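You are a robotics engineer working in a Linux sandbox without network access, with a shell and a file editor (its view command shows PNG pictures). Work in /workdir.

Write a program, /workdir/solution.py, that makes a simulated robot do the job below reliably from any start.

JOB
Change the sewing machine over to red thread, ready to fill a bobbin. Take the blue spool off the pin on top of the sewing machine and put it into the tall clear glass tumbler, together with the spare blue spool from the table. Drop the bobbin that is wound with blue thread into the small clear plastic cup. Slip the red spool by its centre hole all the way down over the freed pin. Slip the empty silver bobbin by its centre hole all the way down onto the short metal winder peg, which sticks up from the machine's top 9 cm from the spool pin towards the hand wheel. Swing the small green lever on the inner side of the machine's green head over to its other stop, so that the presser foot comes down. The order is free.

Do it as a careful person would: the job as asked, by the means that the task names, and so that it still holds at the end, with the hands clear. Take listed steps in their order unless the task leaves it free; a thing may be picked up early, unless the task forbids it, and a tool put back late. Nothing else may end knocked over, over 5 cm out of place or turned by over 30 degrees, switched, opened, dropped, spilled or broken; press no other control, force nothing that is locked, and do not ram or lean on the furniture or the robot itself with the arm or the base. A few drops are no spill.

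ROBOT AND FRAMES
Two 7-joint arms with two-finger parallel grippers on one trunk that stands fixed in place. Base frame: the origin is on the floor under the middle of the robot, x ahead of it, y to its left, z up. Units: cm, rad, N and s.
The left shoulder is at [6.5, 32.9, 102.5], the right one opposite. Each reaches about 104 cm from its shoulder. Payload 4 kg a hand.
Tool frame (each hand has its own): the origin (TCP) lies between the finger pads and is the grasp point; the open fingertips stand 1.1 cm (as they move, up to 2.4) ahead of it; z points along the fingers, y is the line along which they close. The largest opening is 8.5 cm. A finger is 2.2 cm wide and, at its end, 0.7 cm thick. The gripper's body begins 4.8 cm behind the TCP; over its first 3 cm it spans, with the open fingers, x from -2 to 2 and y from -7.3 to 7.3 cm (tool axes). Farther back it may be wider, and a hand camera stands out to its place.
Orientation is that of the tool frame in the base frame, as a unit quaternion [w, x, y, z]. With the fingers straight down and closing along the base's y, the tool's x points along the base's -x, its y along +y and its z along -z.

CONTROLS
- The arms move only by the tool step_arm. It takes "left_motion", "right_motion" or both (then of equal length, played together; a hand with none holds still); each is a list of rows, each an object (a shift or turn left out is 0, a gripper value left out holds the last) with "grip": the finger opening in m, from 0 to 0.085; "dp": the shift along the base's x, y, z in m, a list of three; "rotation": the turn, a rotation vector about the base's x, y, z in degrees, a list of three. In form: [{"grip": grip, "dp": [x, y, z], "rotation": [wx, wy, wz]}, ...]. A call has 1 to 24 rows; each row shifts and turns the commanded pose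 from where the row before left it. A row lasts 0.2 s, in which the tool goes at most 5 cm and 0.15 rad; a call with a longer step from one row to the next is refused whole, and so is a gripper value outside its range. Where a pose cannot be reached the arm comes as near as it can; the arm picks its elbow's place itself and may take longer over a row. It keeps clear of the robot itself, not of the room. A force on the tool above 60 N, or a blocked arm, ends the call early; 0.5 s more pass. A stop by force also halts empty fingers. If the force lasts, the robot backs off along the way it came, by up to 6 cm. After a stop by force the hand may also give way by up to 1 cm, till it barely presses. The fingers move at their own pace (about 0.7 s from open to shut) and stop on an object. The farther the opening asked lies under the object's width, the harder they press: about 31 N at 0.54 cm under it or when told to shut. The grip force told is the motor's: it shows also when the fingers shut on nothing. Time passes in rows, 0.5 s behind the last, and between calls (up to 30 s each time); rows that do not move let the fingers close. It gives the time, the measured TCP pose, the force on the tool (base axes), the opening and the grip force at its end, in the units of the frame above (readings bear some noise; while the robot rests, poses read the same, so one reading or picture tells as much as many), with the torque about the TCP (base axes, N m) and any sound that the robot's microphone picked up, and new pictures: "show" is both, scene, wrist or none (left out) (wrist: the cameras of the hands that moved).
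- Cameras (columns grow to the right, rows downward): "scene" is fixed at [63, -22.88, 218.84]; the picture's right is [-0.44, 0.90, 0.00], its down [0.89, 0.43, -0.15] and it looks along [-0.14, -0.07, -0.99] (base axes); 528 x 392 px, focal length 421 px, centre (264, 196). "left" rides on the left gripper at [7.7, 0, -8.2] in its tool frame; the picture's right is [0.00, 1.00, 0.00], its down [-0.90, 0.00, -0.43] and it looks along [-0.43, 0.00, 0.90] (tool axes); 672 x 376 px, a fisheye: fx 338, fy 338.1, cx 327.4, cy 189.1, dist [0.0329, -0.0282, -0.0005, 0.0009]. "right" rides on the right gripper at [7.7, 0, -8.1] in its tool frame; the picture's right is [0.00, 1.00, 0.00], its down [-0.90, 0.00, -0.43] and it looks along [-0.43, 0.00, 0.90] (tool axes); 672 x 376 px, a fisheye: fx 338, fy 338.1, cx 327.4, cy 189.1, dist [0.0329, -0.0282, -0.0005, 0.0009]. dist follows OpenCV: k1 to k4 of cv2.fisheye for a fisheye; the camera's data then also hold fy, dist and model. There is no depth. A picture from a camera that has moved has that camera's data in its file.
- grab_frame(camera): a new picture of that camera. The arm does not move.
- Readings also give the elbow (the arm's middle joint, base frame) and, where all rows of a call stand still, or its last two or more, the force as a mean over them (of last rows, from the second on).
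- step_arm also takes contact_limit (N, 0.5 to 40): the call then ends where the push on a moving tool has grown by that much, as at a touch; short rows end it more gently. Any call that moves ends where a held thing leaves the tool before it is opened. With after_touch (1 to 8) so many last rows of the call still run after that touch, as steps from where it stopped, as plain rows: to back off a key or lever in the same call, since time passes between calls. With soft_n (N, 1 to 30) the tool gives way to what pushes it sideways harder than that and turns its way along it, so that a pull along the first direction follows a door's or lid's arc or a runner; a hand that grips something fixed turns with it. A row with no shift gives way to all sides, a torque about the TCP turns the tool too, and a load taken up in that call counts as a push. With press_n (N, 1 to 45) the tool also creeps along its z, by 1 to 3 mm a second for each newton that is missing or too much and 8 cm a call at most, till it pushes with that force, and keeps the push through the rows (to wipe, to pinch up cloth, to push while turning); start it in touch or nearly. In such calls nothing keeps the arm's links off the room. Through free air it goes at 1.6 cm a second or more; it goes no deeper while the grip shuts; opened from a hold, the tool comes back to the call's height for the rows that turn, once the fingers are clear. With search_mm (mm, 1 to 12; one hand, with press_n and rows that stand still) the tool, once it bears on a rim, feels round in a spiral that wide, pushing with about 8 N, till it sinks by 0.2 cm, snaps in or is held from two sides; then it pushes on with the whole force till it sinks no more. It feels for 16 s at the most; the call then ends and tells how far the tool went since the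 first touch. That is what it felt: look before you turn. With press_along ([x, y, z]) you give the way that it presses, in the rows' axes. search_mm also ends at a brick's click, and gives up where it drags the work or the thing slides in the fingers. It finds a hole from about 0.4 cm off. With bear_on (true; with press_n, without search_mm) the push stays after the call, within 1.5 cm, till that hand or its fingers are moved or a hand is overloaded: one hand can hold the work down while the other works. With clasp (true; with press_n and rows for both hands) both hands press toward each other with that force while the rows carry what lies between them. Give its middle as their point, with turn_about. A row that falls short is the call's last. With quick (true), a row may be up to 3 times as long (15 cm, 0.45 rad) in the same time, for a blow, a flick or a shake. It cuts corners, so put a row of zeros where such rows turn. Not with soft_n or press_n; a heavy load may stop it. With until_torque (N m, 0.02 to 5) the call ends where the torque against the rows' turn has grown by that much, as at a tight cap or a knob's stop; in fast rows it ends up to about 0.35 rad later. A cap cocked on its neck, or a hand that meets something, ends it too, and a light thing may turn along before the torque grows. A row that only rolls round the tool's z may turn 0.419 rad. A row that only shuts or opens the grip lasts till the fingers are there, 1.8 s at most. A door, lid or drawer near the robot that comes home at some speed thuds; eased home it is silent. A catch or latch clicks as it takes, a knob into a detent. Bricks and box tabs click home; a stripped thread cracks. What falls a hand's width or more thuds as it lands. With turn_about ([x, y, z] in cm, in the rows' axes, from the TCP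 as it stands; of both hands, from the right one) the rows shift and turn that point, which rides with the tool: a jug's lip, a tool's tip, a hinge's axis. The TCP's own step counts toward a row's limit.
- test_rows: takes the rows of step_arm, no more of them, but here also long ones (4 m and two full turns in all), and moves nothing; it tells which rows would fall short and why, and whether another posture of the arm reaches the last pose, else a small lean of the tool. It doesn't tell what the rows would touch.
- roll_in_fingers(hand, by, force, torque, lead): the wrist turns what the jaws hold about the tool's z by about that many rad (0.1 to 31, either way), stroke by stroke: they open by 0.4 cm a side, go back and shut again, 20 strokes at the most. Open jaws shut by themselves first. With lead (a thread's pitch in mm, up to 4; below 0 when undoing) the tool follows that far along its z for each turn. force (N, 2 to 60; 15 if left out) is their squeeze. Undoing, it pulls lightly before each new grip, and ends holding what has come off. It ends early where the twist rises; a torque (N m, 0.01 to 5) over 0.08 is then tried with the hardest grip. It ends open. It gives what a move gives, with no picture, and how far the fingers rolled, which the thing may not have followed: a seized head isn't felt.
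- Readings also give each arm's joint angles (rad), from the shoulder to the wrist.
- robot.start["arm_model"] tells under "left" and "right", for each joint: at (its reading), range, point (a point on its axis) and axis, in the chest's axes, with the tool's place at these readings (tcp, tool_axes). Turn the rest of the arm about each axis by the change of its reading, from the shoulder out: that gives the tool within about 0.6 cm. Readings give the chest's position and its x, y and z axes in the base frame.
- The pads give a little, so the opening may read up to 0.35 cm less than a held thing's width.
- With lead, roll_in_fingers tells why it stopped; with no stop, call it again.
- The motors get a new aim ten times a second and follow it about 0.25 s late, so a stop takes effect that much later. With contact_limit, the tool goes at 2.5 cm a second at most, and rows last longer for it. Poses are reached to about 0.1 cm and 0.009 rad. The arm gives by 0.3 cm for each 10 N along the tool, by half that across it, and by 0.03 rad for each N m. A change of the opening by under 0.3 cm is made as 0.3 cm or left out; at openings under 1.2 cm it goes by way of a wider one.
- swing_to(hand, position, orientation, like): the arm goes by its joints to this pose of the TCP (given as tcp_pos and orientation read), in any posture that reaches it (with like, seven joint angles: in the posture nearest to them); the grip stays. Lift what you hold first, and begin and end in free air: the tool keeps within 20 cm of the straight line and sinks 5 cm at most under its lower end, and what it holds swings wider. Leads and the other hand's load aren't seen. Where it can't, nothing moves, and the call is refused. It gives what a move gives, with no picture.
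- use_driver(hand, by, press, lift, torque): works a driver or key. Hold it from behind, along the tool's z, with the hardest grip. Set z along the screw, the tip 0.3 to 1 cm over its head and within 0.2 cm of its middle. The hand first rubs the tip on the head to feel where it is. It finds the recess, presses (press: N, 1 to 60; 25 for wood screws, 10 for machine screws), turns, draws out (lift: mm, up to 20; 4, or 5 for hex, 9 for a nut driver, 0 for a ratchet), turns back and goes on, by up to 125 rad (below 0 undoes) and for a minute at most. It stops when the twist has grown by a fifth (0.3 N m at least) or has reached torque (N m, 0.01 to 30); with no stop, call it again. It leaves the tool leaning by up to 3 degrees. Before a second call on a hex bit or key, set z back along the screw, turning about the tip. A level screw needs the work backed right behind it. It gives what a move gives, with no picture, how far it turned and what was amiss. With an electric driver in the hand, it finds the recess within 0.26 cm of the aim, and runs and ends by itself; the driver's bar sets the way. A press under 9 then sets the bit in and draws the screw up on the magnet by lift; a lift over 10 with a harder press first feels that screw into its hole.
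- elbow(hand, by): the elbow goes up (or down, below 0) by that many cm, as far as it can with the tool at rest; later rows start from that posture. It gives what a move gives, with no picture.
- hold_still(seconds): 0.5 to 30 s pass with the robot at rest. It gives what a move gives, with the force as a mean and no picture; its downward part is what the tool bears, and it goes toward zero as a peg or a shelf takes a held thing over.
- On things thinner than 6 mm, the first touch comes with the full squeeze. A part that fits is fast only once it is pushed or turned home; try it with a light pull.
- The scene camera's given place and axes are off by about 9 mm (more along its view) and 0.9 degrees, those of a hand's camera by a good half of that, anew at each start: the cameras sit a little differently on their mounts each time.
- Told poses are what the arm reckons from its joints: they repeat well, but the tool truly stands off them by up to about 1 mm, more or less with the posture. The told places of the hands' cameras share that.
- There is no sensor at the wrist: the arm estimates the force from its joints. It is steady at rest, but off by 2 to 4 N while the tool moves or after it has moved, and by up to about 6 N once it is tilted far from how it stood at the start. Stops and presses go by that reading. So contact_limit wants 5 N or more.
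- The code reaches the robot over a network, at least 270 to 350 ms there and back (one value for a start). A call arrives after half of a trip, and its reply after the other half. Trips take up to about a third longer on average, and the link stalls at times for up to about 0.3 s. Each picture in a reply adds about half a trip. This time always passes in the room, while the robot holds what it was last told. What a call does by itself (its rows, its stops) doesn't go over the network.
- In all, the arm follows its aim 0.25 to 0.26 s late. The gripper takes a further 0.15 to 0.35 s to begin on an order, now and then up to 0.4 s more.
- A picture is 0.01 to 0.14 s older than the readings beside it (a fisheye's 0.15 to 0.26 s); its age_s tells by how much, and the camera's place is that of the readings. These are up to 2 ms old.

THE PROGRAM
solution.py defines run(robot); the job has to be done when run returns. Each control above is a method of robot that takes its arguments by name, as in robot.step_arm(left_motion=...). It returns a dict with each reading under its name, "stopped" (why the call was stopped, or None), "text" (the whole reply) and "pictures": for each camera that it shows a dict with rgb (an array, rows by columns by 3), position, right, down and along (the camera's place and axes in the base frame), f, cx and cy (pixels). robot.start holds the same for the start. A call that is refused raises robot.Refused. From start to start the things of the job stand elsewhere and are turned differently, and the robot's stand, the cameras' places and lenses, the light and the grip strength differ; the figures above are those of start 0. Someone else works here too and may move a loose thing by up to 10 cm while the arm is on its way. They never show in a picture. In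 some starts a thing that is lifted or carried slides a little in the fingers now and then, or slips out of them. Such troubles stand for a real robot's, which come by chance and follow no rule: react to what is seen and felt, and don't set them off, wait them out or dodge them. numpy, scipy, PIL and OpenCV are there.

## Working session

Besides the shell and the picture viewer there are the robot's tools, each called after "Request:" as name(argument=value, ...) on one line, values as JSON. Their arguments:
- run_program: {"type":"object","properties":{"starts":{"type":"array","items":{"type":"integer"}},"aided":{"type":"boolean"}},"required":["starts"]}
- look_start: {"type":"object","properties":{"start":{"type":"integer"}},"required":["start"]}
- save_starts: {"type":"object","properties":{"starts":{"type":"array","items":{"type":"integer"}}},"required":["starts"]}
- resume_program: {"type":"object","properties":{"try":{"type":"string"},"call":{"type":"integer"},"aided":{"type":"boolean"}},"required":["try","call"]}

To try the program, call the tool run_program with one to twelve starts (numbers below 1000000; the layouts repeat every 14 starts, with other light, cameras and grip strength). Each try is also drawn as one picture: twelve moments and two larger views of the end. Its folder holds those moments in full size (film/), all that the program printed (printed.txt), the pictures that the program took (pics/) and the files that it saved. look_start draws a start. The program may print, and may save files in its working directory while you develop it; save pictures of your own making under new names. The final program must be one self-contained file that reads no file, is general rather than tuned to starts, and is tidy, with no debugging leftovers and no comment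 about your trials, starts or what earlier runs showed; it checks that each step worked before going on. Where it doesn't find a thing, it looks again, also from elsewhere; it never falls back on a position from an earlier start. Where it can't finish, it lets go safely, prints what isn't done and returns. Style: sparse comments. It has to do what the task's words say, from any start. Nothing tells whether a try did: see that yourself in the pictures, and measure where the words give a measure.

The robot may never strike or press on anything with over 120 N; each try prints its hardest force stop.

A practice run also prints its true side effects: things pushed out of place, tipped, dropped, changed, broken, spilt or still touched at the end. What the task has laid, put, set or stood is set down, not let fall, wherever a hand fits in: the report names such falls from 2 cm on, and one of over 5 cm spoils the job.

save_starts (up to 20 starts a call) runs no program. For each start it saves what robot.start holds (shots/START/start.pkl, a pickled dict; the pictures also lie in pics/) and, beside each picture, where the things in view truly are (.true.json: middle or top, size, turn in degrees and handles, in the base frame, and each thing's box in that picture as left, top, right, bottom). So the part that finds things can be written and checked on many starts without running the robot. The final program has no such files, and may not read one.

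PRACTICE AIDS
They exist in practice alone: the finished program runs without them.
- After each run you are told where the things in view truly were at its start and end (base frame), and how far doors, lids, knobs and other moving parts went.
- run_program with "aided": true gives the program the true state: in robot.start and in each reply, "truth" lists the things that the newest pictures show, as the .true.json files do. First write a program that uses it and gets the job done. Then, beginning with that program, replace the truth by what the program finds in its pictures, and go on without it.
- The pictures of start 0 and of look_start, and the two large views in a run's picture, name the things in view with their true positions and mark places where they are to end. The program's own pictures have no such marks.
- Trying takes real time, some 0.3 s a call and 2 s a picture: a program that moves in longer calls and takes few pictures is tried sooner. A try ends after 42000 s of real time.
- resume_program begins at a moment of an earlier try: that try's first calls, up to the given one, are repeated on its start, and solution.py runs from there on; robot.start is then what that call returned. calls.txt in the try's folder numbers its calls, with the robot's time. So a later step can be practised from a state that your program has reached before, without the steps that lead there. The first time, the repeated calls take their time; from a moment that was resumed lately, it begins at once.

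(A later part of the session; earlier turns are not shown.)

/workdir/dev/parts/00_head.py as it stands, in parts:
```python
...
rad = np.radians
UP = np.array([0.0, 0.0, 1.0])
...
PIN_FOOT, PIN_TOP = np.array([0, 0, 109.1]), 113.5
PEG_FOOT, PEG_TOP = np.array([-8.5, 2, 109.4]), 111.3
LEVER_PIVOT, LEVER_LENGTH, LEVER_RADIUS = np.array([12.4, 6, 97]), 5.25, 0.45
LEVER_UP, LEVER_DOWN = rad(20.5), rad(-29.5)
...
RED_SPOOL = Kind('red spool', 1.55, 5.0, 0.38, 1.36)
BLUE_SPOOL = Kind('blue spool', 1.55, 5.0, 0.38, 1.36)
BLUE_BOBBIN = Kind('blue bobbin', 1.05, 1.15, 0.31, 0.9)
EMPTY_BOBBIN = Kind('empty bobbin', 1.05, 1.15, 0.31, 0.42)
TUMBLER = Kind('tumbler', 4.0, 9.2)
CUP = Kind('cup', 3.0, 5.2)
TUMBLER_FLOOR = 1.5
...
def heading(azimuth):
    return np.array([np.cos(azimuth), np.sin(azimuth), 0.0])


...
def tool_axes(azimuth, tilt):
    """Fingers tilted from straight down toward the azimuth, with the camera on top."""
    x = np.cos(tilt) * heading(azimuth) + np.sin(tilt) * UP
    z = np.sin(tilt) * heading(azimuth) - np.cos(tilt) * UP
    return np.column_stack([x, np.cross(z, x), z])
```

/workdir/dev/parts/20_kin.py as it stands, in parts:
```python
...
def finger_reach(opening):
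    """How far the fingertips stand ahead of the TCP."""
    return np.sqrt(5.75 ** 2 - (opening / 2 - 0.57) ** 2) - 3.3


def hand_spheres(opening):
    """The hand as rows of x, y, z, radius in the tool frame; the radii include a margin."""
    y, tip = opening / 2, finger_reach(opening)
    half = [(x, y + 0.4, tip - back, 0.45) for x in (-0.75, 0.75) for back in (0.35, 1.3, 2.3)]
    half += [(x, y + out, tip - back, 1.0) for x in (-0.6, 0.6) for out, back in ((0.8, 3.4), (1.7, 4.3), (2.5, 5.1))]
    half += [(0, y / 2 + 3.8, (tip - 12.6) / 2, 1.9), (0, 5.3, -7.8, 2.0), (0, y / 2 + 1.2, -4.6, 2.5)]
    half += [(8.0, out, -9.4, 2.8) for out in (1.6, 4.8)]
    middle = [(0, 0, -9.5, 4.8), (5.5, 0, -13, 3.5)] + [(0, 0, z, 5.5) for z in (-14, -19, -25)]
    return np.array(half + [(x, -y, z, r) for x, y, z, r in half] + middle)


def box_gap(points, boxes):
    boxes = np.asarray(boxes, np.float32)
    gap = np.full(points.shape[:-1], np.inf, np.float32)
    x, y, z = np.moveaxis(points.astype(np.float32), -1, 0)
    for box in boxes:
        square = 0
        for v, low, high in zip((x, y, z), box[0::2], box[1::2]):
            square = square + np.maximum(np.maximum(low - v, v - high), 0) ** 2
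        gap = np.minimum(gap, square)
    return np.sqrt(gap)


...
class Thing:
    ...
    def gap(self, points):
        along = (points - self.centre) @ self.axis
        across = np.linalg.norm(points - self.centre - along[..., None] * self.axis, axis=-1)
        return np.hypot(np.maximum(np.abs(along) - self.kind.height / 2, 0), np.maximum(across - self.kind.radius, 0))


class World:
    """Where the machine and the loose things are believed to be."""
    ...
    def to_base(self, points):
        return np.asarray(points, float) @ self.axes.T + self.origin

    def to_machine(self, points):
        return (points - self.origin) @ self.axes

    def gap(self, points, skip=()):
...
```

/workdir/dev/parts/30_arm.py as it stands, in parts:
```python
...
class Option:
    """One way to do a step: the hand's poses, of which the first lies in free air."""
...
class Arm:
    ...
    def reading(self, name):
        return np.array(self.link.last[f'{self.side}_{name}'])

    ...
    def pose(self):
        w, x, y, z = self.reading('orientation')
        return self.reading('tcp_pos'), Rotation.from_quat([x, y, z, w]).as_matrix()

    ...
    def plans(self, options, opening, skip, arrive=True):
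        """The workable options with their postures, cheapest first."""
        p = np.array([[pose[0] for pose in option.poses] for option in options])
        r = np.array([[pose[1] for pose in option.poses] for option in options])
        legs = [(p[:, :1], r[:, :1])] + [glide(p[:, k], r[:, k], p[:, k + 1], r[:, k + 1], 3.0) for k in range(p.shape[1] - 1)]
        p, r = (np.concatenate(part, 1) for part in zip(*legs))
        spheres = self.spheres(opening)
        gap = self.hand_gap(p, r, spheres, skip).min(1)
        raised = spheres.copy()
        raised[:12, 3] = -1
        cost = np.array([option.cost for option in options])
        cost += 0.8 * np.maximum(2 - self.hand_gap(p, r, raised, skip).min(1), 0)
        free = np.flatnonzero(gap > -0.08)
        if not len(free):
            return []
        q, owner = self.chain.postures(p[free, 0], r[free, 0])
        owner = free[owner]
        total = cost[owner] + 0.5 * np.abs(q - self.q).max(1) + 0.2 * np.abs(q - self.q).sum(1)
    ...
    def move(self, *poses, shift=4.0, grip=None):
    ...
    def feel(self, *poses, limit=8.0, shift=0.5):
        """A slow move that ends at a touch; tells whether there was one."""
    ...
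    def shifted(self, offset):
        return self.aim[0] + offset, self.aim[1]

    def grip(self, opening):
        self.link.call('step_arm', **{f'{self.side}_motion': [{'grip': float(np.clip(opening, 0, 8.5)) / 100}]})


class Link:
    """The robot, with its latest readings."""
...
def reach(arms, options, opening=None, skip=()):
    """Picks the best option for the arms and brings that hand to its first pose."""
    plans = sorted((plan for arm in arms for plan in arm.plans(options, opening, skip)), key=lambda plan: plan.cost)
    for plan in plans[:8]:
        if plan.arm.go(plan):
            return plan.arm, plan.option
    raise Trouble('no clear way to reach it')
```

View /workdir/dev/z.png

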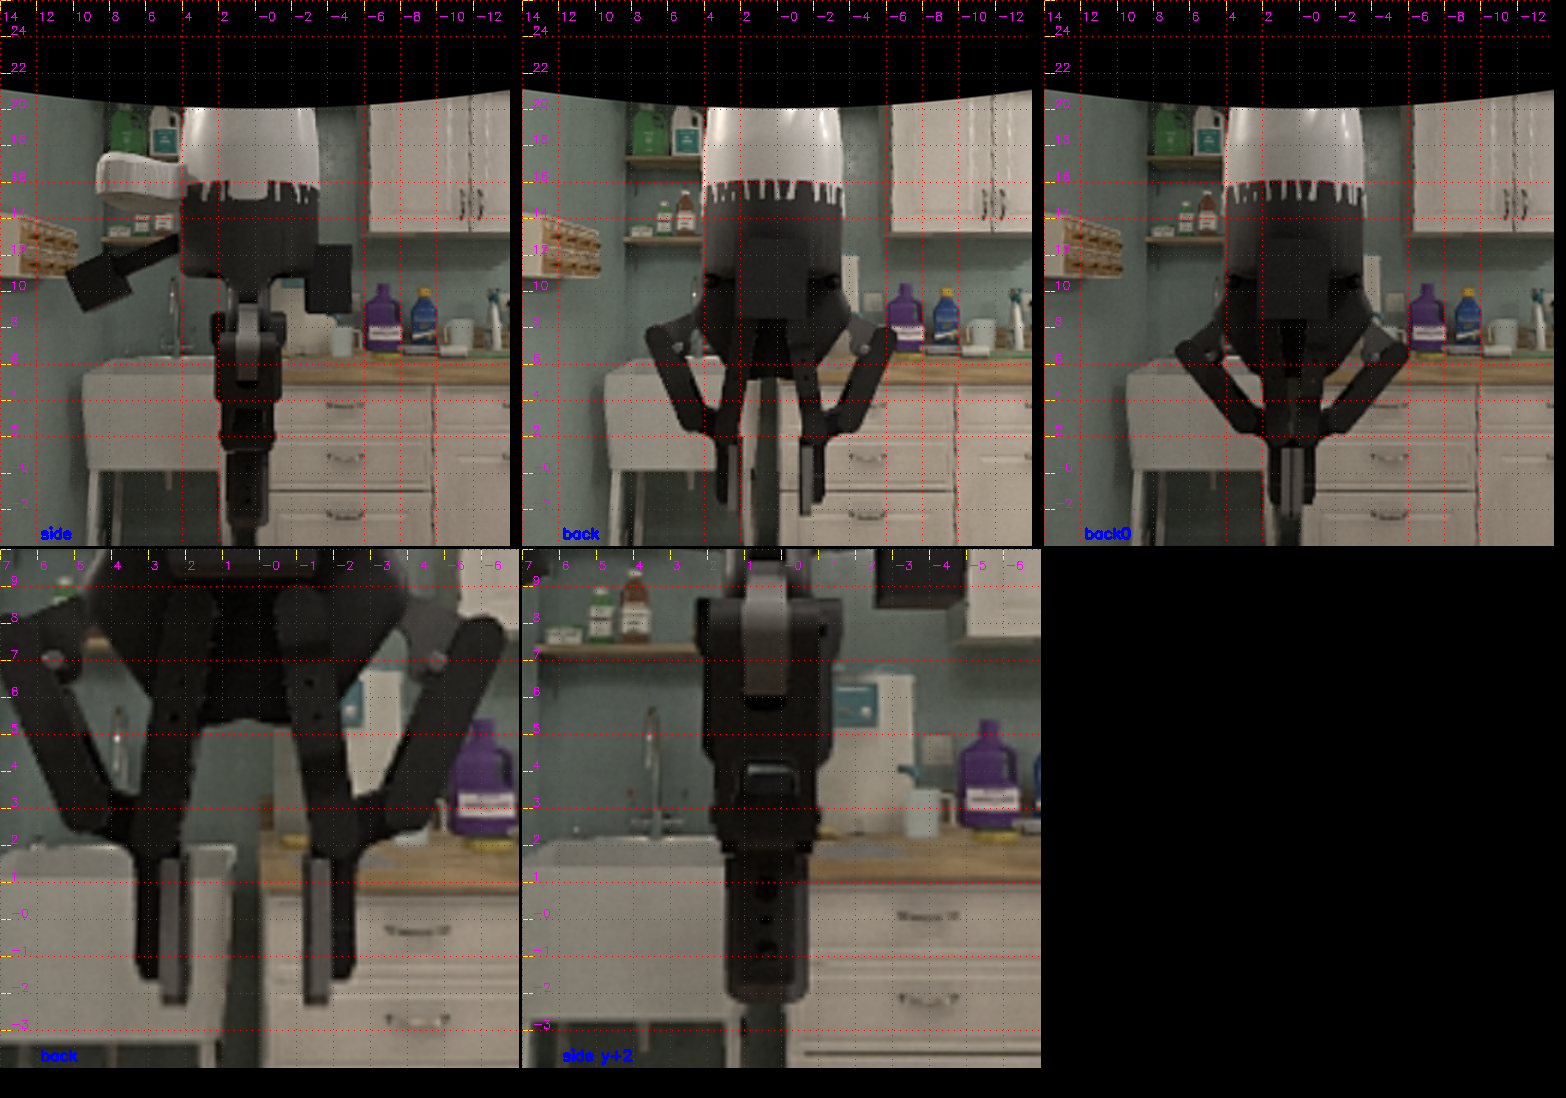

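```bash
cd /workdir/dev/parts; python3 - <<'E'
s=open('20_kin.py').read()
a=s.index("    half = [(x, y + 0.4");b=s.index("def box_gap")
s=s[:a]+'''    half = [(x, y + 0.35, tip - back, 0.42) for x in (-0.75, 0.75) for back in (0.35, 1.3, 2.3)]
    half += [(0, y + 0.9, tip - 1.3, 0.65), (0, y + 1.1, tip - 2.3, 0.8)]
    half += [(x, y + out, tip - back, 1.0) for x in (-0.6, 0.6) for out, back in ((0.8, 3.4), (1.6, 4.3), (2.4, 5.1))]
    half += [(0, y / 2 + 3.8, (tip - 12.6) / 2, 1.9), (0, 5.3, -7.6, 2.0), (0, y / 2 + 1.2, -4.6, 2.5)]
    half += [(8.4, 1.8, -10.3, 2.8), (6.3, 2.3, -16.3, 3.2)]
    middle = [(0, 0, -9.5, 4.6), (-3.8, 0, -10.6, 3.2)] + [(0, 0, z, 5.3) for z in (-14, -19, -25)]
    pads = np.array(half[:8])
    return np.vstack([pads, pads * [1, -1, 1, 1], half[8:], np.array(half[8:]) * [1, -1, 1, 1], middle])


'''+s[b:]
open('20_kin.py','w').write(s)
s=open('30_arm.py').read()
s=s.replace("raised[:12, 3] = -1","raised[:16, 3] = -2")
open('30_arm.py','w').write(s)
E
cat > t_ex.py <<'E'

import time
np.set_printoptions(precision=2, suppress=True, linewidth=160)
def run(robot):
    link=Link(robot);world=World(np.array([27.,-87,0]),rad(0))
    L,R=Arm(link,'left',world),Arm(link,'right',world);L.other,R.other=R,L
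    def tum():
        return [t['centre'] for t in robot.grab_frame(camera='right')['truth']['things'] if t['name']=='tumbler'] if isinstance(robot.start['truth'],dict) else [t['centre'] for t in robot.grab_frame(camera='right')['truth'] if t['name']=='tumbler']
    print(type(robot.start['truth']),str(robot.start['truth'])[:300])
    c=np.array([39.8,-59.8,0]);r=tool_axes(rad(-40),0)
    reach([R],[Option([(c+[0,0,96],r),(c+[0,0,88],r)])],3)
    for w,dx in [(1,0),(2,0),(3,0),(3.5,0),(4,0),(4.5,0),(5.2,0),(3.2,1),(3.2,1.5)]:
        R.move((c+[0,0,93]+dx*r[:,0],r),grip=w);R.grip(w)
        hit=R.feel((c+[0,0,85.5]+dx*r[:,0],r),limit=6)
        print(w,dx,R.opening,'depth',89.2-(R.pose[0][2]-finger_reach(R.opening)),R.reading('wrist_force'),link.last['stopped'])
        R.move((c+[0,0,93]+dx*r[:,0],r))
        t=tum();print(t);c[:2]=t[0][:2]
E
cat 00_head.py 20_kin.py 30_arm.py t_ex.py > ../../solution.py
```

```text
(no output)
```

Request:
run_program(starts=[3], aided=true)

```text
start 3: the program ran to its end; ended at 70 s after 46 calls; force stops 0; side effects: none; picture: runs/007_start3/film.png
truly, at the start (base frame, cm): thread spool middle [27.0, -87.0, 111.5], turned 90.0 degrees; tumbler middle [39.8, -59.8, 84.6], turned -176.0 degrees; thread spool middle [56.9, -56.0, 82.5], turned -73.0 degrees; bobbin middle [63.3, -66.1, 80.6], turned 96.0 degrees; dosing cup middle [65.4, -59.0, 82.6], turned 169.0 degrees; thread spool middle [19.8, -51.7, 82.5], turned 80.0 degrees; spool pin top [27.0, -87.0, 109.1], turned 180.0 degrees; bobbin middle [36.2, -52.8, 80.6], turned -55.0 degrees; bobbin winder top [18.5, -85.0, 109.4], turned 180.0 degrees; presser foot lever middle [39.7, -79.1, 97.7], turned to 50.0 degrees (shut 0.0, open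 50.0); sewing machine speed dial middle [17.5, -76.9, 99.0], turned to 55.0 degrees (shut 0.0, open 110.0); sewing machine hand wheel middle [9.6, -85.0, 102.5], turned to -0.0 degrees (shut 0.0, open 360.0); bobbin winder slider middle [21.8, -82.1, 109.8], slid to 0.0 (shut 0.0, open 2.0); bobbin winder spindle middle [18.5, -85.0, 109.7], turned to 0.0 degrees (shut 0.0, open 360.0); sewing machine power switch middle [14.5, -76.9, 90.5], turned to -0.0 degrees (shut 0.0, open 50.0); thimble middle [5.0, -55.0, 81.0], turned 90.0 degrees
truly, at the end (base frame, cm): thread spool middle [27.0, -87.0, 111.5], turned 90.0 degrees; tumbler middle [39.9, -59.9, 84.6], turned -174.0 degrees; thread spool middle [56.9, -56.0, 82.5], turned -73.0 degrees; bobbin middle [63.3, -66.1, 80.6], turned 96.0 degrees; dosing cup middle [65.4, -59.0, 82.6], turned 169.0 degrees; thread spool middle [19.8, -51.7, 82.5], turned 80.0 degrees; spool pin top [27.0, -87.0, 109.1], turned 180.0 degrees; bobbin middle [36.2, -52.8, 80.6], turned -55.0 degrees; bobbin winder top [18.5, -85.0, 109.4], turned 180.0 degrees; sewing machine run button middle [46.0, -78.1, 98.5], slid to -0.0 (shut 0.0, open 0.3); bobbin cover middle [45.5, -78.3, 87.6], slid to 0.0 (shut 0.0, open 3.6); sewing machine needle bar middle [45.5, -82.0, 92.7], slid to -0.0 (shut 0.0, open 1.4); presser foot middle [45.5, -83.4, 90.2], slid to 1.2 (shut 0.0, open 1.2); needle drawer middle [30.3, -65.1, 69.2], slid to 0.0 (shut 0.0, open 33.6); sewing machine middle [36.0, -80.8, 96.7], turned 180.0 degrees; sewing machine speed dial middle [17.5, -76.9, 99.0], turned to 55.0 degrees (shut 0.0, open 110.0)
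truly, parts that move: presser foot lever turns from 0 (shut) to 50 (open) degrees: 50 at the start, 50 to 50 on the way, 50 at the end; sewing machine speed dial turns from 0 (shut) to 110 (open) degrees: 55 at the start, 55 to 55 on the way, 55 at the end; sewing machine hand wheel turns from 0 (shut) to 360 (open) degrees: -0 at the start, -0 to -0 on the way, -0 at the end; bobbin winder slider slides from 0 (shut) to 20 (open) mm: 0 at the start, 0 to 0 on the way, 0 at the end; bobbin winder spindle turns from 0 (shut) to 360 (open) degrees: 0 at the start, 0 to 0 on the way, 0 at the end; sewing machine power switch turns from 0 (shut) to 50 (open) degrees: -0 at the start, -0 to -0 on the way, -0 at the end; sewing machine run button slides from 0 (shut) to 3 (open) mm: -0 at the start, -0 to -0 on the way, -0 at the end; bobbin cover slides from 0 (shut) to 36 (open) mm: 0 at the start, 0 to 0 on the way, 0 at the end
<class 'list'> [{'name': 'thread spool', 'centre': [27.0, -87.0, 111.5], 'size': [3.1, 2.7, 5.0], 'yaw': 90.0, 'tilt': 0, 'foot_top_z': [109.0, 114.0]}, {'name': 'tumbler', 'centre': [39.8, -59.8, 84.6], 'size': [8.0, 7.8, 9.2], 'yaw': -176.0, 'tilt': 0, 'foot_top_z': [80.0, 89.2]}, {'name': 'thread spool', 'centr
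1 0 1.04 depth 4.519782604586027 [ 0.4 -0.8  0.1] stopped in row 14 (right hand): the force on the tool changed by as much as was asked; the commanded pose now lies on the row's line, as far along as the tool got
[[39.8, -59.8, 84.6]]
2 0 2.04 depth 4.382364259186602 [-0.5  0.1  1.7] stopped in row 13 (right hand): the force on the tool changed by as much as was asked; the commanded pose now lies on the row's line, as far along as the tool got
[[39.8, -59.8, 84.6]]
3 0 3.03 depth 4.101814083694919 [-1.   0.4  1.2] stopped in row 13 (right hand): the force on the tool changed by as much as was asked; the commanded pose now lies on the row's line, as far along as the tool got
[[39.8, -59.8, 84.6]]
3.5 0 3.55 depth 3.9623193612600858 [-0.7  1.   1.5] stopped in row 13 (right hand): the force on the tool changed by as much as was asked; the commanded pose now lies on the row's line, as far along as the tool got
[[39.8, -59.8, 84.6]]
4 0 4.03 depth 3.855471678123976 [1.2 0.9 1.5] stopped in row 13 (right hand): the force on the tool changed by as much as was asked; the commanded pose now lies on the row's line, as far along as the tool got
[[39.8, -59.8, 84.6]]
4.5 0 4.48 depth 0.9721450362563075 [0.5 1.5 0. ] stopped in row 7 (right hand): the force on the tool changed by as much as was asked; the commanded pose now lies on the row's line, as far along as the tool got
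[[39.7, -59.8, 84.6]]
5.2 0 5.25 depth 0.5902397525622547 [-0.4  2.   1. ] stopped in row 7 (right hand): the force on the tool changed by as much as was asked; the commanded pose now lies on the row's line, as far along as the tool got
[[39.7, -59.8, 84.6]]
3.2 1 3.26 depth 3.8814511410787276 [-0.7  0.2  0.2] stopped in row 13 (right hand): the force on the tool changed by as much as was asked; the commanded pose now lies on the row's line, as far along as the tool got
[[39.7, -59.8, 84.6]]
3.2 1.5 3.26 depth 3.8314511410787304 [-0.5  1.8  2. ] stopped in row 13 (right hand): the force on the tool changed by as much as was asked; the commanded pose now lies on the row's line, as far along as the tool got
[[39.9, -59.9, 84.6]]
```

```bash
cd /workdir/dev; cat > tum.py <<'E'
import numpy as np,itertools
w=3.3;a=2.36
P=[]
for b in np.arange(0,3.8,.15):
    for x in(-1.1,1.1):P.append((x,w/2+.72,a-b))
    if b>.6:
        for x in(-.75,.75):P.append((x,w/2+1.42,a-b))
for b,o in zip(np.linspace(3.9,4.7,9),np.linspace(1.42,3,9)):
    for x in(-1.35,1.35):P.append((x,w/2+o,a-b))
for b in np.arange(4.7,8,.2):
    for x in(-1.35,1.35):
        for y in np.arange(2.2,4.7+(b-4.7)*.45,.3):P.append((x,y,a-b))
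P=np.array(P)
def clear(t,g,hx,dep,s,drop):
    # spool axis through pad point (hx, a-0.5); that point lies dep below the spool's top
    t,g=np.radians([t,g]);l=g-t
    ax=np.array([np.sin(l),np.cos(l)]);foot=np.array([s,81.5+drop+1.5*abs(np.sin(l))])
    H=foot+ax*(5-dep)
    X=np.array([np.cos(t),np.sin(t)]);Z=np.array([np.sin(t),-np.cos(t)])
    q=H+(P[:,:1]-hx)*X+(P[:,2:]-(a-.5))*Z
    r=np.hypot(q[:,0],P[:,1]);z=q[:,1]
    rin=3.17+.46*(np.minimum(z,89.2)-81.5)/7.7
    d=np.where(z<89.2,rin-r,np.where(r<rin,np.hypot(rin-r,z-89.2),np.hypot(np.maximum(r-4,0),z-89.2)))
    return d.min()
if __name__=='__main__':
 for s in(-1.55,1.6):
  for t in(-10,0,8,15,22,28,34):
   out=[]
   for drop in(0.3,0.8,1.4):
    best=max((clear(t,t+l,hx,.45,s,drop),l,hx) for l in ([0,5,10] if s<0 else [0]) for hx in(-.7,-.35,0,.35,.7))
    out.append('drop %.1f: %.2f lean %d hx %.2f'%(drop,*best))
   print(s,t,' | '.join(out))
E
python3 tum.py
```

```text
-1.55 -10 drop 0.3: 0.32 lean 10 hx -0.70 | drop 0.8: 0.35 lean 10 hx -0.70 | drop 1.4: 0.39 lean 10 hx -0.70
-1.55 0 drop 0.3: 0.31 lean 10 hx -0.70 | drop 0.8: 0.34 lean 10 hx -0.70 | drop 1.4: 0.38 lean 10 hx -0.70
-1.55 8 drop 0.3: 0.30 lean 10 hx -0.70 | drop 0.8: 0.33 lean 10 hx -0.70 | drop 1.4: 0.37 lean 10 hx -0.70
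-1.55 15 drop 0.3: 0.20 lean 10 hx -0.70 | drop 0.8: 0.26 lean 10 hx -0.70 | drop 1.4: 0.32 lean 10 hx -0.70
-1.55 22 drop 0.3: 0.04 lean 10 hx -0.70 | drop 0.8: 0.13 lean 10 hx -0.70 | drop 1.4: 0.23 lean 10 hx -0.70
-1.55 28 drop 0.3: -0.15 lean 10 hx -0.70 | drop 0.8: 0.01 lean 10 hx -0.70 | drop 1.4: 0.15 lean 10 hx -0.70
-1.55 34 drop 0.3: -1.17 lean 10 hx -0.70 | drop 0.8: -0.15 lean 10 hx -0.70 | drop 1.4: 0.04 lean 10 hx -0.70
1.6 -10 drop 0.3: -0.12 lean 0 hx 0.70 | drop 0.8: -0.07 lean 0 hx 0.70 | drop 1.4: -0.01 lean 0 hx 0.70
1.6 0 drop 0.3: -0.01 lean 0 hx 0.70 | drop 0.8: 0.02 lean 0 hx 0.70 | drop 1.4: 0.06 lean 0 hx 0.70
1.6 8 drop 0.3: 0.01 lean 0 hx 0.70 | drop 0.8: 0.04 lean 0 hx 0.70 | drop 1.4: 0.07 lean 0 hx 0.70
1.6 15 drop 0.3: 0.02 lean 0 hx 0.70 | drop 0.8: 0.05 lean 0 hx 0.70 | drop 1.4: 0.09 lean 0 hx 0.70
1.6 22 drop 0.3: -0.28 lean 0 hx 0.35 | drop 0.8: 0.06 lean 0 hx 0.70 | drop 1.4: 0.10 lean 0 hx 0.70
1.6 28 drop 0.3: -0.44 lean 0 hx -0.35 | drop 0.8: -0.06 lean 0 hx 0.35 | drop 1.4: 0.11 lean 0 hx 0.70
1.6 34 drop 0.3: -0.63 lean 0 hx -0.70 | drop 0.8: -0.36 lean 0 hx 0.00 | drop 1.4: -0.00 lean 0 hx 0.35
```

```bash
cd /workdir/dev/parts; cat > t_job.py <<'E'

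import time, json
np.set_printoptions(precision=2, suppress=True, linewidth=160)
AZIMUTHS = rad(np.arange(0, 360, 15))

@dataclass
class Grasp:
    tilt: float
    across: float
    back: float
    height: float

    def pose(self, thing, azimuth):
        r = tool_axes(azimuth, self.tilt)
        hold = np.array([self.across, 0, finger_reach(2 * thing.kind.radius) - self.back])
        return thing.foot + self.height * UP - r @ hold, r

    def load(self, kind):
        thing = Thing(kind, np.zeros(3))
        p, r = self.pose(thing, 0)
        return Thing(kind, -p @ r, UP @ r)

def carrying(load, centre, azimuth, lean=0.0):
    r = tool_axes(azimuth, np.arctan2(load.axis[0], -load.axis[2]) - lean)
    return centre - r @ load.centre, r

def up(pose, by): return pose[0] + by * UP, pose[1]

class Job:
    def __init__(s, robot):
        s.robot = robot; s.link = Link(robot)
        T = robot.start['truth']
        sp = [t for t in T if t['name'] == 'thread spool' and abs(t['centre'][2] - 111.5) < 1][0]
        s.world = w = World(np.r_[sp['centre'][:2], 0], rad(sp['yaw'] - 90))
        s.arms = [Arm(s.link, 'left', w), Arm(s.link, 'right', w)]
        s.arms[0].other, s.arms[1].other = s.arms[1], s.arms[0]
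        s.names = {}
        for t in T:
            if t['name'] not in ('thread spool', 'bobbin', 'tumbler', 'dosing cup') or t['centre'][2] > 120: continue
            c = np.array(t['centre']); m = w.to_machine(c)
            n, k = {'tumbler': ('tumbler', TUMBLER), 'dosing cup': ('cup', CUP), 'bobbin': ('empty', EMPTY_BOBBIN) if m[0] < 20 else ('wound', BLUE_BOBBIN),
                    'thread spool': ('used', BLUE_SPOOL) if c[2] > 100 else ('red', RED_SPOOL) if m[0] < 15 else ('spare', BLUE_SPOOL)}[t['name']]
            if c[2] < 100: c[2] = 80 + k.height / 2
            s.names[n] = Thing(k, c); w.things.append(s.names[n])
        print(list(s.names))
        s.log = []
    def look(s, arm, tag, thing=None):
        r = s.robot.grab_frame(camera=arm.side)
        s.log.append(dict(tag=tag, side=arm.side, pic=r['pictures'][arm.side], truth=r['truth'], pose=arm.pose, opening=arm.opening, t=s.link.last['t']))
        import pickle; pickle.dump(s.log, open('log.pkl', 'wb'))
        if thing is None: return
        nm = {TUMBLER: 'tumbler', CUP: 'dosing cup', RED_SPOOL: 'thread spool', BLUE_SPOOL: 'thread spool'}.get(thing.kind, 'bobbin')
        exp = arm.pose[0] + arm.pose[1] @ arm.load.centre if thing.held else thing.centre
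        c = sorted([t for t in r['truth'] if t['name'] == nm], key=lambda t: np.linalg.norm(t['centre'] - exp))
        if not c: print(' ', tag, 'unseen'); return
        d = c[0]['centre'] - exp
        print(' ', tag, thing.kind.name, 'off', d, 'tilt', c[0]['tilt'], 'yaw', c[0]['yaw'], 'op', arm.opening, 'F', arm.reading('wrist_force'), 't', s.link.last['t'])
        if np.linalg.norm(d) > 0.12:
            if thing.held: arm.load.centre = (c[0]['centre'] - arm.pose[0]) @ arm.pose[1]
            else: thing.centre = np.array(c[0]['centre'])
        return d
    def able(s, options, opening, skip):
        cost = {arm: min([p.cost for p in arm.plans(options, opening, skip, False)], default=np.inf) for arm in s.arms}
        print('  able', [round(c, 1) for c in cost.values()])
        return cost
    def pick(s, thing, grasp, arms, lift=6.0, skip=()):
        opening = 2 * thing.kind.radius + 1.2
        for _ in range(3):
            options = []
            for az in AZIMUTHS:
                at = grasp.pose(thing, az); r = at[1]
                view = at[0] - 8 * r[:, 2] + 2 * UP
                view[2] = max(view[2], 95)
                options.append(Option([(view, r), up(at, 1 + thing.kind.height - grasp.height + 1.5), at, up(at, lift)], note=az))
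            t0 = time.time()
            arm, option = reach(arms, options, opening, (thing, *skip))
            print('pick', thing.kind.name, arm.side, 'az', np.degrees(option.note - s.world.yaw).round(), 'q', arm.q, 'real', round(time.time() - t0, 1))
            arm.grip(opening)
            d = s.look(arm, 'view', thing)
            if d is not None and np.linalg.norm(d) > 0.5: continue
            arm.move(option.poses[1])
            d = s.look(arm, 'hover', thing)
            if d is not None and np.linalg.norm(d) > 0.5: arm.move(option.poses[0]); continue
            break
        at = option.poses[2]
        if arm.feel(at, limit=8): print('  touch', arm.pose[0] - at[0], s.link.last['stopped'])
        arm.grip(0)
        arm.load = grasp.load(thing.kind); thing.held = True
        s.look(arm, 'gripped', thing)
        arm.move(option.poses[3], shift=1.5)
        s.look(arm, 'lifted', thing)
        return arm
    def let_go(s, arm, thing, extra=0.35):
        p, r = arm.pose
        arm.grip(2 * thing.kind.radius + extra)
        thing.centre, thing.held = p + r @ arm.load.centre, False
        arm.load = None
        s.look(arm, 'released', thing)
    def slip_options(s, load, foot, top):
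        out = []
        for az in AZIMUTHS:
            at = carrying(load, foot + load.kind.height / 2 * UP, az)
            out.append(Option([up(at, top - foot[2] + 1.5), at], note=az))
        return out
    def thread(s, thing, grasp, foot, top, name):
        foot = s.world.to_base(foot)
        cost = s.able(s.slip_options(grasp.load(thing.kind), foot, top), 2 * thing.kind.radius + 0.5, (name,))
        arm = min(cost, key=cost.get)
        s.pick(thing, grasp, [arm])
        arm, option = reach([arm], s.slip_options(arm.load, foot, top), 2 * thing.kind.radius + 0.5, (name,))
        print('slip', 'az', np.degrees(option.note - s.world.yaw).round(), arm.q)
        s.look(arm, 'above', thing)
        at = carrying(arm.load, foot + thing.kind.height / 2 * UP, option.note)
        arm.move(up(at, top - foot[2] + 0.3), shift=1)
        s.look(arm, 'over', thing)
        if arm.feel(up(at, 0.03), limit=6, shift=0.4): print('  touch', arm.pose[0] - at[0], s.link.last['stopped'])
        s.look(arm, 'down', thing)
        s.let_go(arm, thing, 0.6)
        arm.move(option.poses[0], shift=2)
        arm.move(arm.shifted(-6 * arm.aim[1][:, 2]))
        s.look(arm, 'after', thing)
    def tumbler_options(s, load, lean, side, azimuths=AZIMUTHS):
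        out = []; t = s.names['tumbler']
        tilt = np.arctan2(load.axis[0], -load.axis[2]) - lean
        drop = 0.3 + max(0, np.degrees(tilt) - 15) * 0.06
        for az in azimuths:
            u = heading(az)
            centre = t.foot + side * u + (TUMBLER_FLOOR + drop + 1.5 * np.sin(lean)) * UP + 2.5 * (np.cos(lean) * UP + np.sin(lean) * u)
            at = carrying(load, centre, az, lean)
            out.append(Option([up(at, 8.7), at], note=az, cost=np.degrees(tilt) * 0.15))
        return out
    def blues(s):
        N = s.names; tum = N['tumbler']
        lean = rad(8); best = []
        for tilt in rad([0, 8, 16, 24, 30]):
            g = Grasp(tilt + lean, -0.65, 0.5, 4.5)
            cost = s.able(s.tumbler_options(g.load(BLUE_SPOOL), lean, -1.65), 3.3, (tum,))
            best += [(c, tilt, g, a) for a, c in cost.items()]
            if min(b[0] for b in best) < 7: break
        _, tilt, g, arm = min(best, key=lambda b: b[0])
        s.pick(N['spare'], g, [arm], lift=10.5)
        az = s.put_in(arm, N['spare'], lean, -1.65, AZIMUTHS)
        hand = s.pick(N['used'], Grasp(rad(45), 0, 1.4, 3.7), s.arms, lift=5.2, skip=('pin',))
        spots = [s.world.to_base([x, y, 82.5]) for x in range(-10, 40, 4) for y in (24, 28, 32)]
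        spots = [p for p in spots if s.world.gap(p[None] + 4 * UP)[0] > 5 and all(np.linalg.norm((t.centre - p)[:2]) > 7 + t.kind.radius for t in s.world.things if not t.held)]
        spots.sort(key=lambda p: np.linalg.norm((p - arm.chain.shoulder)[:2]))
        options = [Option([up(carrying(hand.load, p, a), 10), carrying(hand.load, p, a)], cost=0.3 * k) for k, p in enumerate(spots[:5]) for a in AZIMUTHS]
        hand, option = reach([hand], options, 4.0)
        s.look(hand, 'above', N['used'])
        hand.move(up(option.poses[1], 1.2))
        if hand.feel(up(option.poses[1], -0.03), limit=6): print('  touch')
        s.let_go(hand, N['used'], 1.0)
        hand.move(option.poses[0])
        if hand is not arm: s.park(hand)
        best = []
        for tilt in rad([4, 12, 20, 26, 32]):
            g = Grasp(tilt, 0.65, 0.5, 4.5)
            cost = s.able(s.tumbler_options(g.load(BLUE_SPOOL), 0, 1.55, [az]), 3.3, (tum, N['spare']))
            best += [(cost[arm], tilt, g, arm)]
            if min(b[0] for b in best) < 7: break
        _, tilt, g, arm = min(best, key=lambda b: b[0])
        s.pick(N['used'], g, [arm], lift=10.5)
        s.put_in(arm, N['used'], 0, 1.55, [az])
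        return arm
    def put_in(s, arm, thing, lean, side, azimuths):
        tum = s.names['tumbler']
        for _ in range(2):
            arm, option = reach([arm], s.tumbler_options(arm.load, lean, side, azimuths), 3.3, (tum, s.names['spare']))
            print('tumbler', 'az', np.degrees(option.note - s.world.yaw).round(), arm.q)
            d = s.look(arm, 'tumbler', tum)
            if d is None or np.linalg.norm(d) < 0.3: break
        if arm.feel(option.poses[1], limit=6): print('  touch', arm.pose[0] - option.poses[1][0], s.link.last['stopped'])
        s.look(arm, 'down', thing)
        s.let_go(arm, thing, 0.2)
        arm.move(option.poses[0], shift=1.5)
        s.look(arm, 'after', thing); s.look(arm, 'after', tum)
        print('  in tumbler', thing.centre - tum.foot)
        return option.note
    def park(s, arm):
        sign = 1 if arm.side == 'left' else -1
        options = [Option([(np.array([x, sign * y, 122.]), tool_axes(az, rad(10)))], cost=0.05 * (x - y)) for x in (20, 30, 38) for y in (35, 50, 62) for az in AZIMUTHS[::2]]
        reach([arm], options)
    def cup(s):
        N = s.names; cup = N['cup']; best = []
        def options(load):
            return [Option([up(carrying(load, cup.foot + 3.0 * UP, az), 8), carrying(load, cup.foot + 3.0 * UP, az)], note=az) for az in AZIMUTHS]
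        for tilt in rad([5, 20, 35, 45]):
            g = Grasp(tilt, -0.6 * tilt / rad(45), 0.5, 0.85)
            cost = s.able(options(g.load(BLUE_BOBBIN)), 2.6, (cup,))
            best += [(c + 3 * tilt, tilt, g, a) for a, c in cost.items()]
            if min(b[0] for b in best) < 7: break
        _, tilt, g, arm = min(best, key=lambda b: b[0])
        s.switch(arm)
        s.pick(N['wound'], g, [arm], lift=10.5)
        for _ in range(2):
            arm, option = reach([arm], options(arm.load), 2.6, (cup,))
            d = s.look(arm, 'cup', cup)
            if d is None or np.linalg.norm(d) < 0.3: break
        arm.move(option.poses[1], shift=1.5)
        s.let_go(arm, N['wound'], 0.4)
        arm.move(option.poses[0], shift=1.5)
        s.look(arm, 'after', N['wound']); s.look(arm, 'after', cup)
    def switch(s, arm):
        o = arm.other
        if s.world.to_machine(o.pose[0])[1] < 42 and -30 < s.world.to_machine(o.pose[0])[0]: s.park(o)
    def lever(s):
        options = []
        for tilt in rad([55, 70]):
            for az in rad([-120, -105, -90, -75, -60, -45, -30]):
                r = tool_axes(s.world.yaw + az, tilt)
                def at(angle):
                    along, normal = np.array([0, np.cos(angle), np.sin(angle)]), np.array([0, -np.sin(angle), np.cos(angle)])
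                    return s.world.to_base(LEVER_PIVOT + 4.1 * along + LEVER_RADIUS * normal) - r @ [-1.1, 0, finger_reach(0) - 0.1], r
                a = up(at(LEVER_UP), 1.5)
                options.append(Option([(a[0] - 9 * r[:, 2], r), a] + [at(x) for x in np.linspace(LEVER_UP, LEVER_DOWN - 0.02, 6)], cost=2 * abs(az + rad(80)), note=(az, tilt)))
        arm, option = reach(s.arms, options, 0, ('lever',))
        print('lever', arm.side, np.degrees(option.note), arm.q)
        arm.grip(0); s.look(arm, 'lever')
        arm.move(option.poses[1]); s.look(arm, 'lever')
        for pose in option.poses[2:]:
            arm.feel(pose, limit=30)
            print('  ', arm.pose[0] - pose[0], arm.reading('wrist_force'), s.link.last['stopped'], [l for l in s.link.last['text'].split('\n') if 'sound' in l or 'heard' in l], [t['now'] for t in s.robot.grab_frame(camera=arm.side)['truth'] if 'lever' in t['name']])
        arm.move(arm.shifted(0.5 * UP), arm.shifted(1 * UP - 9 * arm.aim[1][:, 2]), shift=2); s.look(arm, 'lever done')

def run(robot):
    j = Job(robot); N = j.names
    for step in [lambda: j.thread(N['empty'], Grasp(rad(45), -0.6, 0.5, 0.82), PEG_FOOT, PEG_TOP, 'peg'), j.blues, j.cup,
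                 lambda: j.thread(N['red'], Grasp(rad(45), 0, 1.4, 3.7), PIN_FOOT, PIN_TOP, 'pin'), j.lever]:
        try: step()
        except Trouble as e:
            print('TROUBLE', e); 
            for a in j.arms: j.look(a, 'trouble')
            j.look(type('S', (), dict(side='scene', pose=None, opening=0)), 'trouble')
            return
    print('done', j.link.last['t'])
E
cat 00_head.py 20_kin.py 30_arm.py t_job.py > ../../solution.py
```

```text
(no output)
```

Request:
run_program(starts=[3], aided=true)

```text
start 3: the program ran to its end; ended at 211 s after 142 calls; force stops 0; side effects: dose cup tipped; dose cup was pushed out of place; picture: runs/008_start3/film.png
truly, at the start (base frame, cm): thread spool middle [27.0, -87.0, 111.5], turned 90.0 degrees; tumbler middle [39.8, -59.8, 84.6], turned -176.0 degrees; thread spool middle [56.9, -56.0, 82.5], turned -73.0 degrees; bobbin middle [63.3, -66.1, 80.6], turned 96.0 degrees; dosing cup middle [65.4, -59.0, 82.6], turned 169.0 degrees; thread spool middle [19.8, -51.7, 82.5], turned 80.0 degrees; spool pin top [27.0, -87.0, 109.1], turned 180.0 degrees; bobbin middle [36.2, -52.8, 80.6], turned -55.0 degrees; bobbin winder top [18.5, -85.0, 109.4], turned 180.0 degrees; presser foot lever middle [39.7, -79.1, 97.7], turned to 50.0 degrees (shut 0.0, open 50.0); sewing machine speed dial middle [17.5, -76.9, 99.0], turned to 55.0 degrees (shut 0.0, open 110.0); sewing machine hand wheel middle [9.6, -85.0, 102.5], turned to -0.0 degrees (shut 0.0, open 360.0); bobbin winder slider middle [21.8, -82.1, 109.8], slid to 0.0 (shut 0.0, open 2.0); bobbin winder spindle middle [18.5, -85.0, 109.7], turned to 0.0 degrees (shut 0.0, open 360.0); sewing machine power switch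 middle [14.5, -76.9, 90.5], turned to -0.0 degrees (shut 0.0, open 50.0); thimble middle [5.0, -55.0, 81.0], turned 90.0 degrees
truly, at the end (base frame, cm): thread spool middle [41.0, -60.9, 83.7], turned -173.0 degrees; tumbler middle [39.8, -59.8, 84.6], turned -176.0 degrees; thread spool middle [38.6, -58.8, 83.7], turned -90.0 degrees; bobbin middle [16.1, -54.9, 81.2], turned 118.0 degrees; dosing cup middle [15.5, -55.2, 82.8], turned 126.0 degrees; thread spool middle [27.1, -87.0, 111.5], turned 20.0 degrees; spool pin top [27.0, -87.0, 109.1], turned -180.0 degrees; bobbin middle [18.5, -85.0, 111.2], turned -31.0 degrees; bobbin winder top [18.5, -85.0, 109.4], turned -179.0 degrees; presser foot lever middle [39.7, -79.2, 96.0], turned to -0.0 degrees (shut 0.0, open 50.0); sewing machine run button middle [46.0, -78.1, 98.5], slid to -0.0 (shut 0.0, open 0.3); sewing machine middle [36.0, -80.8, 96.7], turned -180.0 degrees; bobbin cover middle [45.5, -78.3, 87.6], slid to 0.0 (shut 0.0, open 3.6); bobbin winder slider middle [21.8, -82.1, 109.8], slid to 0.0 (shut 0.0, open 2.0); sewing machine speed dial middle [17.5, -76.9, 99.0], turned to 55.0 degrees (shut 0.0, open 110.0); presser foot middle [45.5, -83.4, 89.0], slid to -0.0 (shut 0.0, open 1.2)
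truly, parts that move: presser foot lever turns from 0 (shut) to 50 (open) degrees: 50 at the start, -0 to 50 on the way, -0 at the end; sewing machine speed dial turns from 0 (shut) to 110 (open) degrees: 55 at the start, 55 to 55 on the way, 55 at the end; sewing machine hand wheel turns from 0 (shut) to 360 (open) degrees: -0 at the start, -0 to -0 on the way, -0 at the end; bobbin winder slider slides from 0 (shut) to 20 (open) mm: 0 at the start, 0 to 0 on the way, 0 at the end; bobbin winder spindle turns from 0 (shut) to 360 (open) degrees: 0 at the start, 0 to 1.5 on the way, 1.5 at the end; sewing machine power switch turns from 0 (shut) to 50 (open) degrees: -0 at the start, -0 to -0 on the way, -0 at the end; sewing machine run button slides from 0 (shut) to 3 (open) mm: -0 at the start, -0 to -0 on the way, -0 at the end; bobbin cover slides from 0 (shut) to 36 (open) mm: 0 at the start, 0 to 0 on the way, 0 at the end
ol off [ 0.02  0.04 -0.67] tilt 0 yaw -173.0 op 3.33 F [0.4 0.5 0.5] t 121.2
  after blue spool off [0. 0. 0.] tilt 0 yaw -173.0 op 3.33 F [ 0.7 -0.1  0.2] t 123.7
  after tumbler off [0. 0. 0.] tilt 0 yaw -176.0 op 3.33 F [ 0.7 -0.1  0.2] t 123.7
  in tumbler [ 1.2 -1.1  3.7]
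  able [inf, np.float64(1.3)]
pick blue bobbin right az 30.0 q [-0.63  0.93 -0.19  0.72  0.07  1.47  1.04] real 4.6
  view blue bobbin off [0.   0.   0.02] tilt 0 yaw 96.0 op 3.33 F [-0.3  0.6  0.1] t 128.9
  hover blue bobbin off [0.   0.   0.02] tilt 0 yaw 96.0 op 3.33 F [-0.4  0.6  0.1] t 130.9
  gripped blue bobbin off [ 0.15  0.05 -0.03] tilt 0 yaw 91.0 op 1.85 F [0.2 0.5 2.2] t 134.8
  lifted blue bobbin off [ 0.04  0.03 -0.04] tilt 0 yaw 91.0 op 1.85 F [ 0.3 -0.4 -0.2] t 137.6
  cup cup off [0. 0. 0.] tilt 0 yaw 169.0 op 1.85 F [ 0.2 -0.3  0.5] t 139.6
  released blue bobbin off [ 0.02  0.02 -2.01] tilt 0 yaw 101.0 op 2.37 F [-1.2  1.1  1.5] t 143.7
  after blue bobbin off [0.  0.  7.9] tilt 0 yaw 101.0 op 2.37 F [ 0.4  1.4 -1.1] t 146.3
  after cup off [-0.1 -0.1  8. ] tilt 0 yaw 169.0 op 2.37 F [ 0.4  1.4 -1.1] t 146.3
  able [inf, np.float64(1.7)]
pick red spool right az 45.0 q [-1.96  0.48 -0.31  1.96 -0.35  1.37  2.61] real 11.0
  view red spool off [0. 0. 0.] tilt 0 yaw 80.0 op 4.29 F [ 0.3 -1.2 -0.2] t 153.9
  hover red spool off [0. 0. 0.] tilt 0 yaw 80.0 op 4.29 F [ 1.3 -1.5  0.2] t 156.0
  gripped red spool off [-0.03  0.07 -0.07] tilt 0 yaw 80.0 op 3.07 F [ 2.1 -0.7 -0.5] t 160.8
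  lifted red spool off [ 0.02  0.06 -0.06] tilt 0 yaw 80.0 op 3.07 F [ 1.1 -0.2 -1.8] t 163.0
slip az 345.0 [-1.8   0.44 -0.36  1.14 -0.6   1.33  1.3 ]
  above red spool off [-0.   -0.02 -0.12] tilt 0 yaw 20.0 op 3.07 F [-0.1 -0.2 -0.8] t 168.7
  over red spool off [ 0.01  0.02 -0.09] tilt 0 yaw 20.0 op 3.07 F [ 0.6  0.4 -1.1] t 171.2
  down red spool off [ 0.01 -0.   -0.05] tilt 0 yaw 20.0 op 3.07 F [-0.3 -1.2  0.1] t 175.0
  released red spool off [ 0.01 -0.   -0.15] tilt 0 yaw 20.0 op 3.66 F [-0.2 -1.2  0.4] t 177.0
  after red spool off [0. 0. 0.] tilt 0 yaw 20.0 op 3.66 F [ 0.5 -1.  -0.9] t 180.2
lever right [-75.  55.] [-1.56  0.22 -1.28  2.14 -1.67 -0.94  1.19]
   [ 0.04 -0.05  0.06] [-1.2  0.9  1.2] None [] [48.6]
   [0.02 0.02 0.03] [-1.   1.1  1.3] None [] [37.9]
   [-0.   -0.03  0.02] [-1.3  0.3  1.7] None [] [27.5]
   [0.06 0.02 0.06] [-1.8  0.4  1.1] None [] [17.9]
   [0.03 0.06 0.01] [-1.2 -0.2  1. ] None [] [6.9]
   [0.04 0.08 0.21] [-1.5  1.8  4.1] None [] [-0.0]
done 210.2
```

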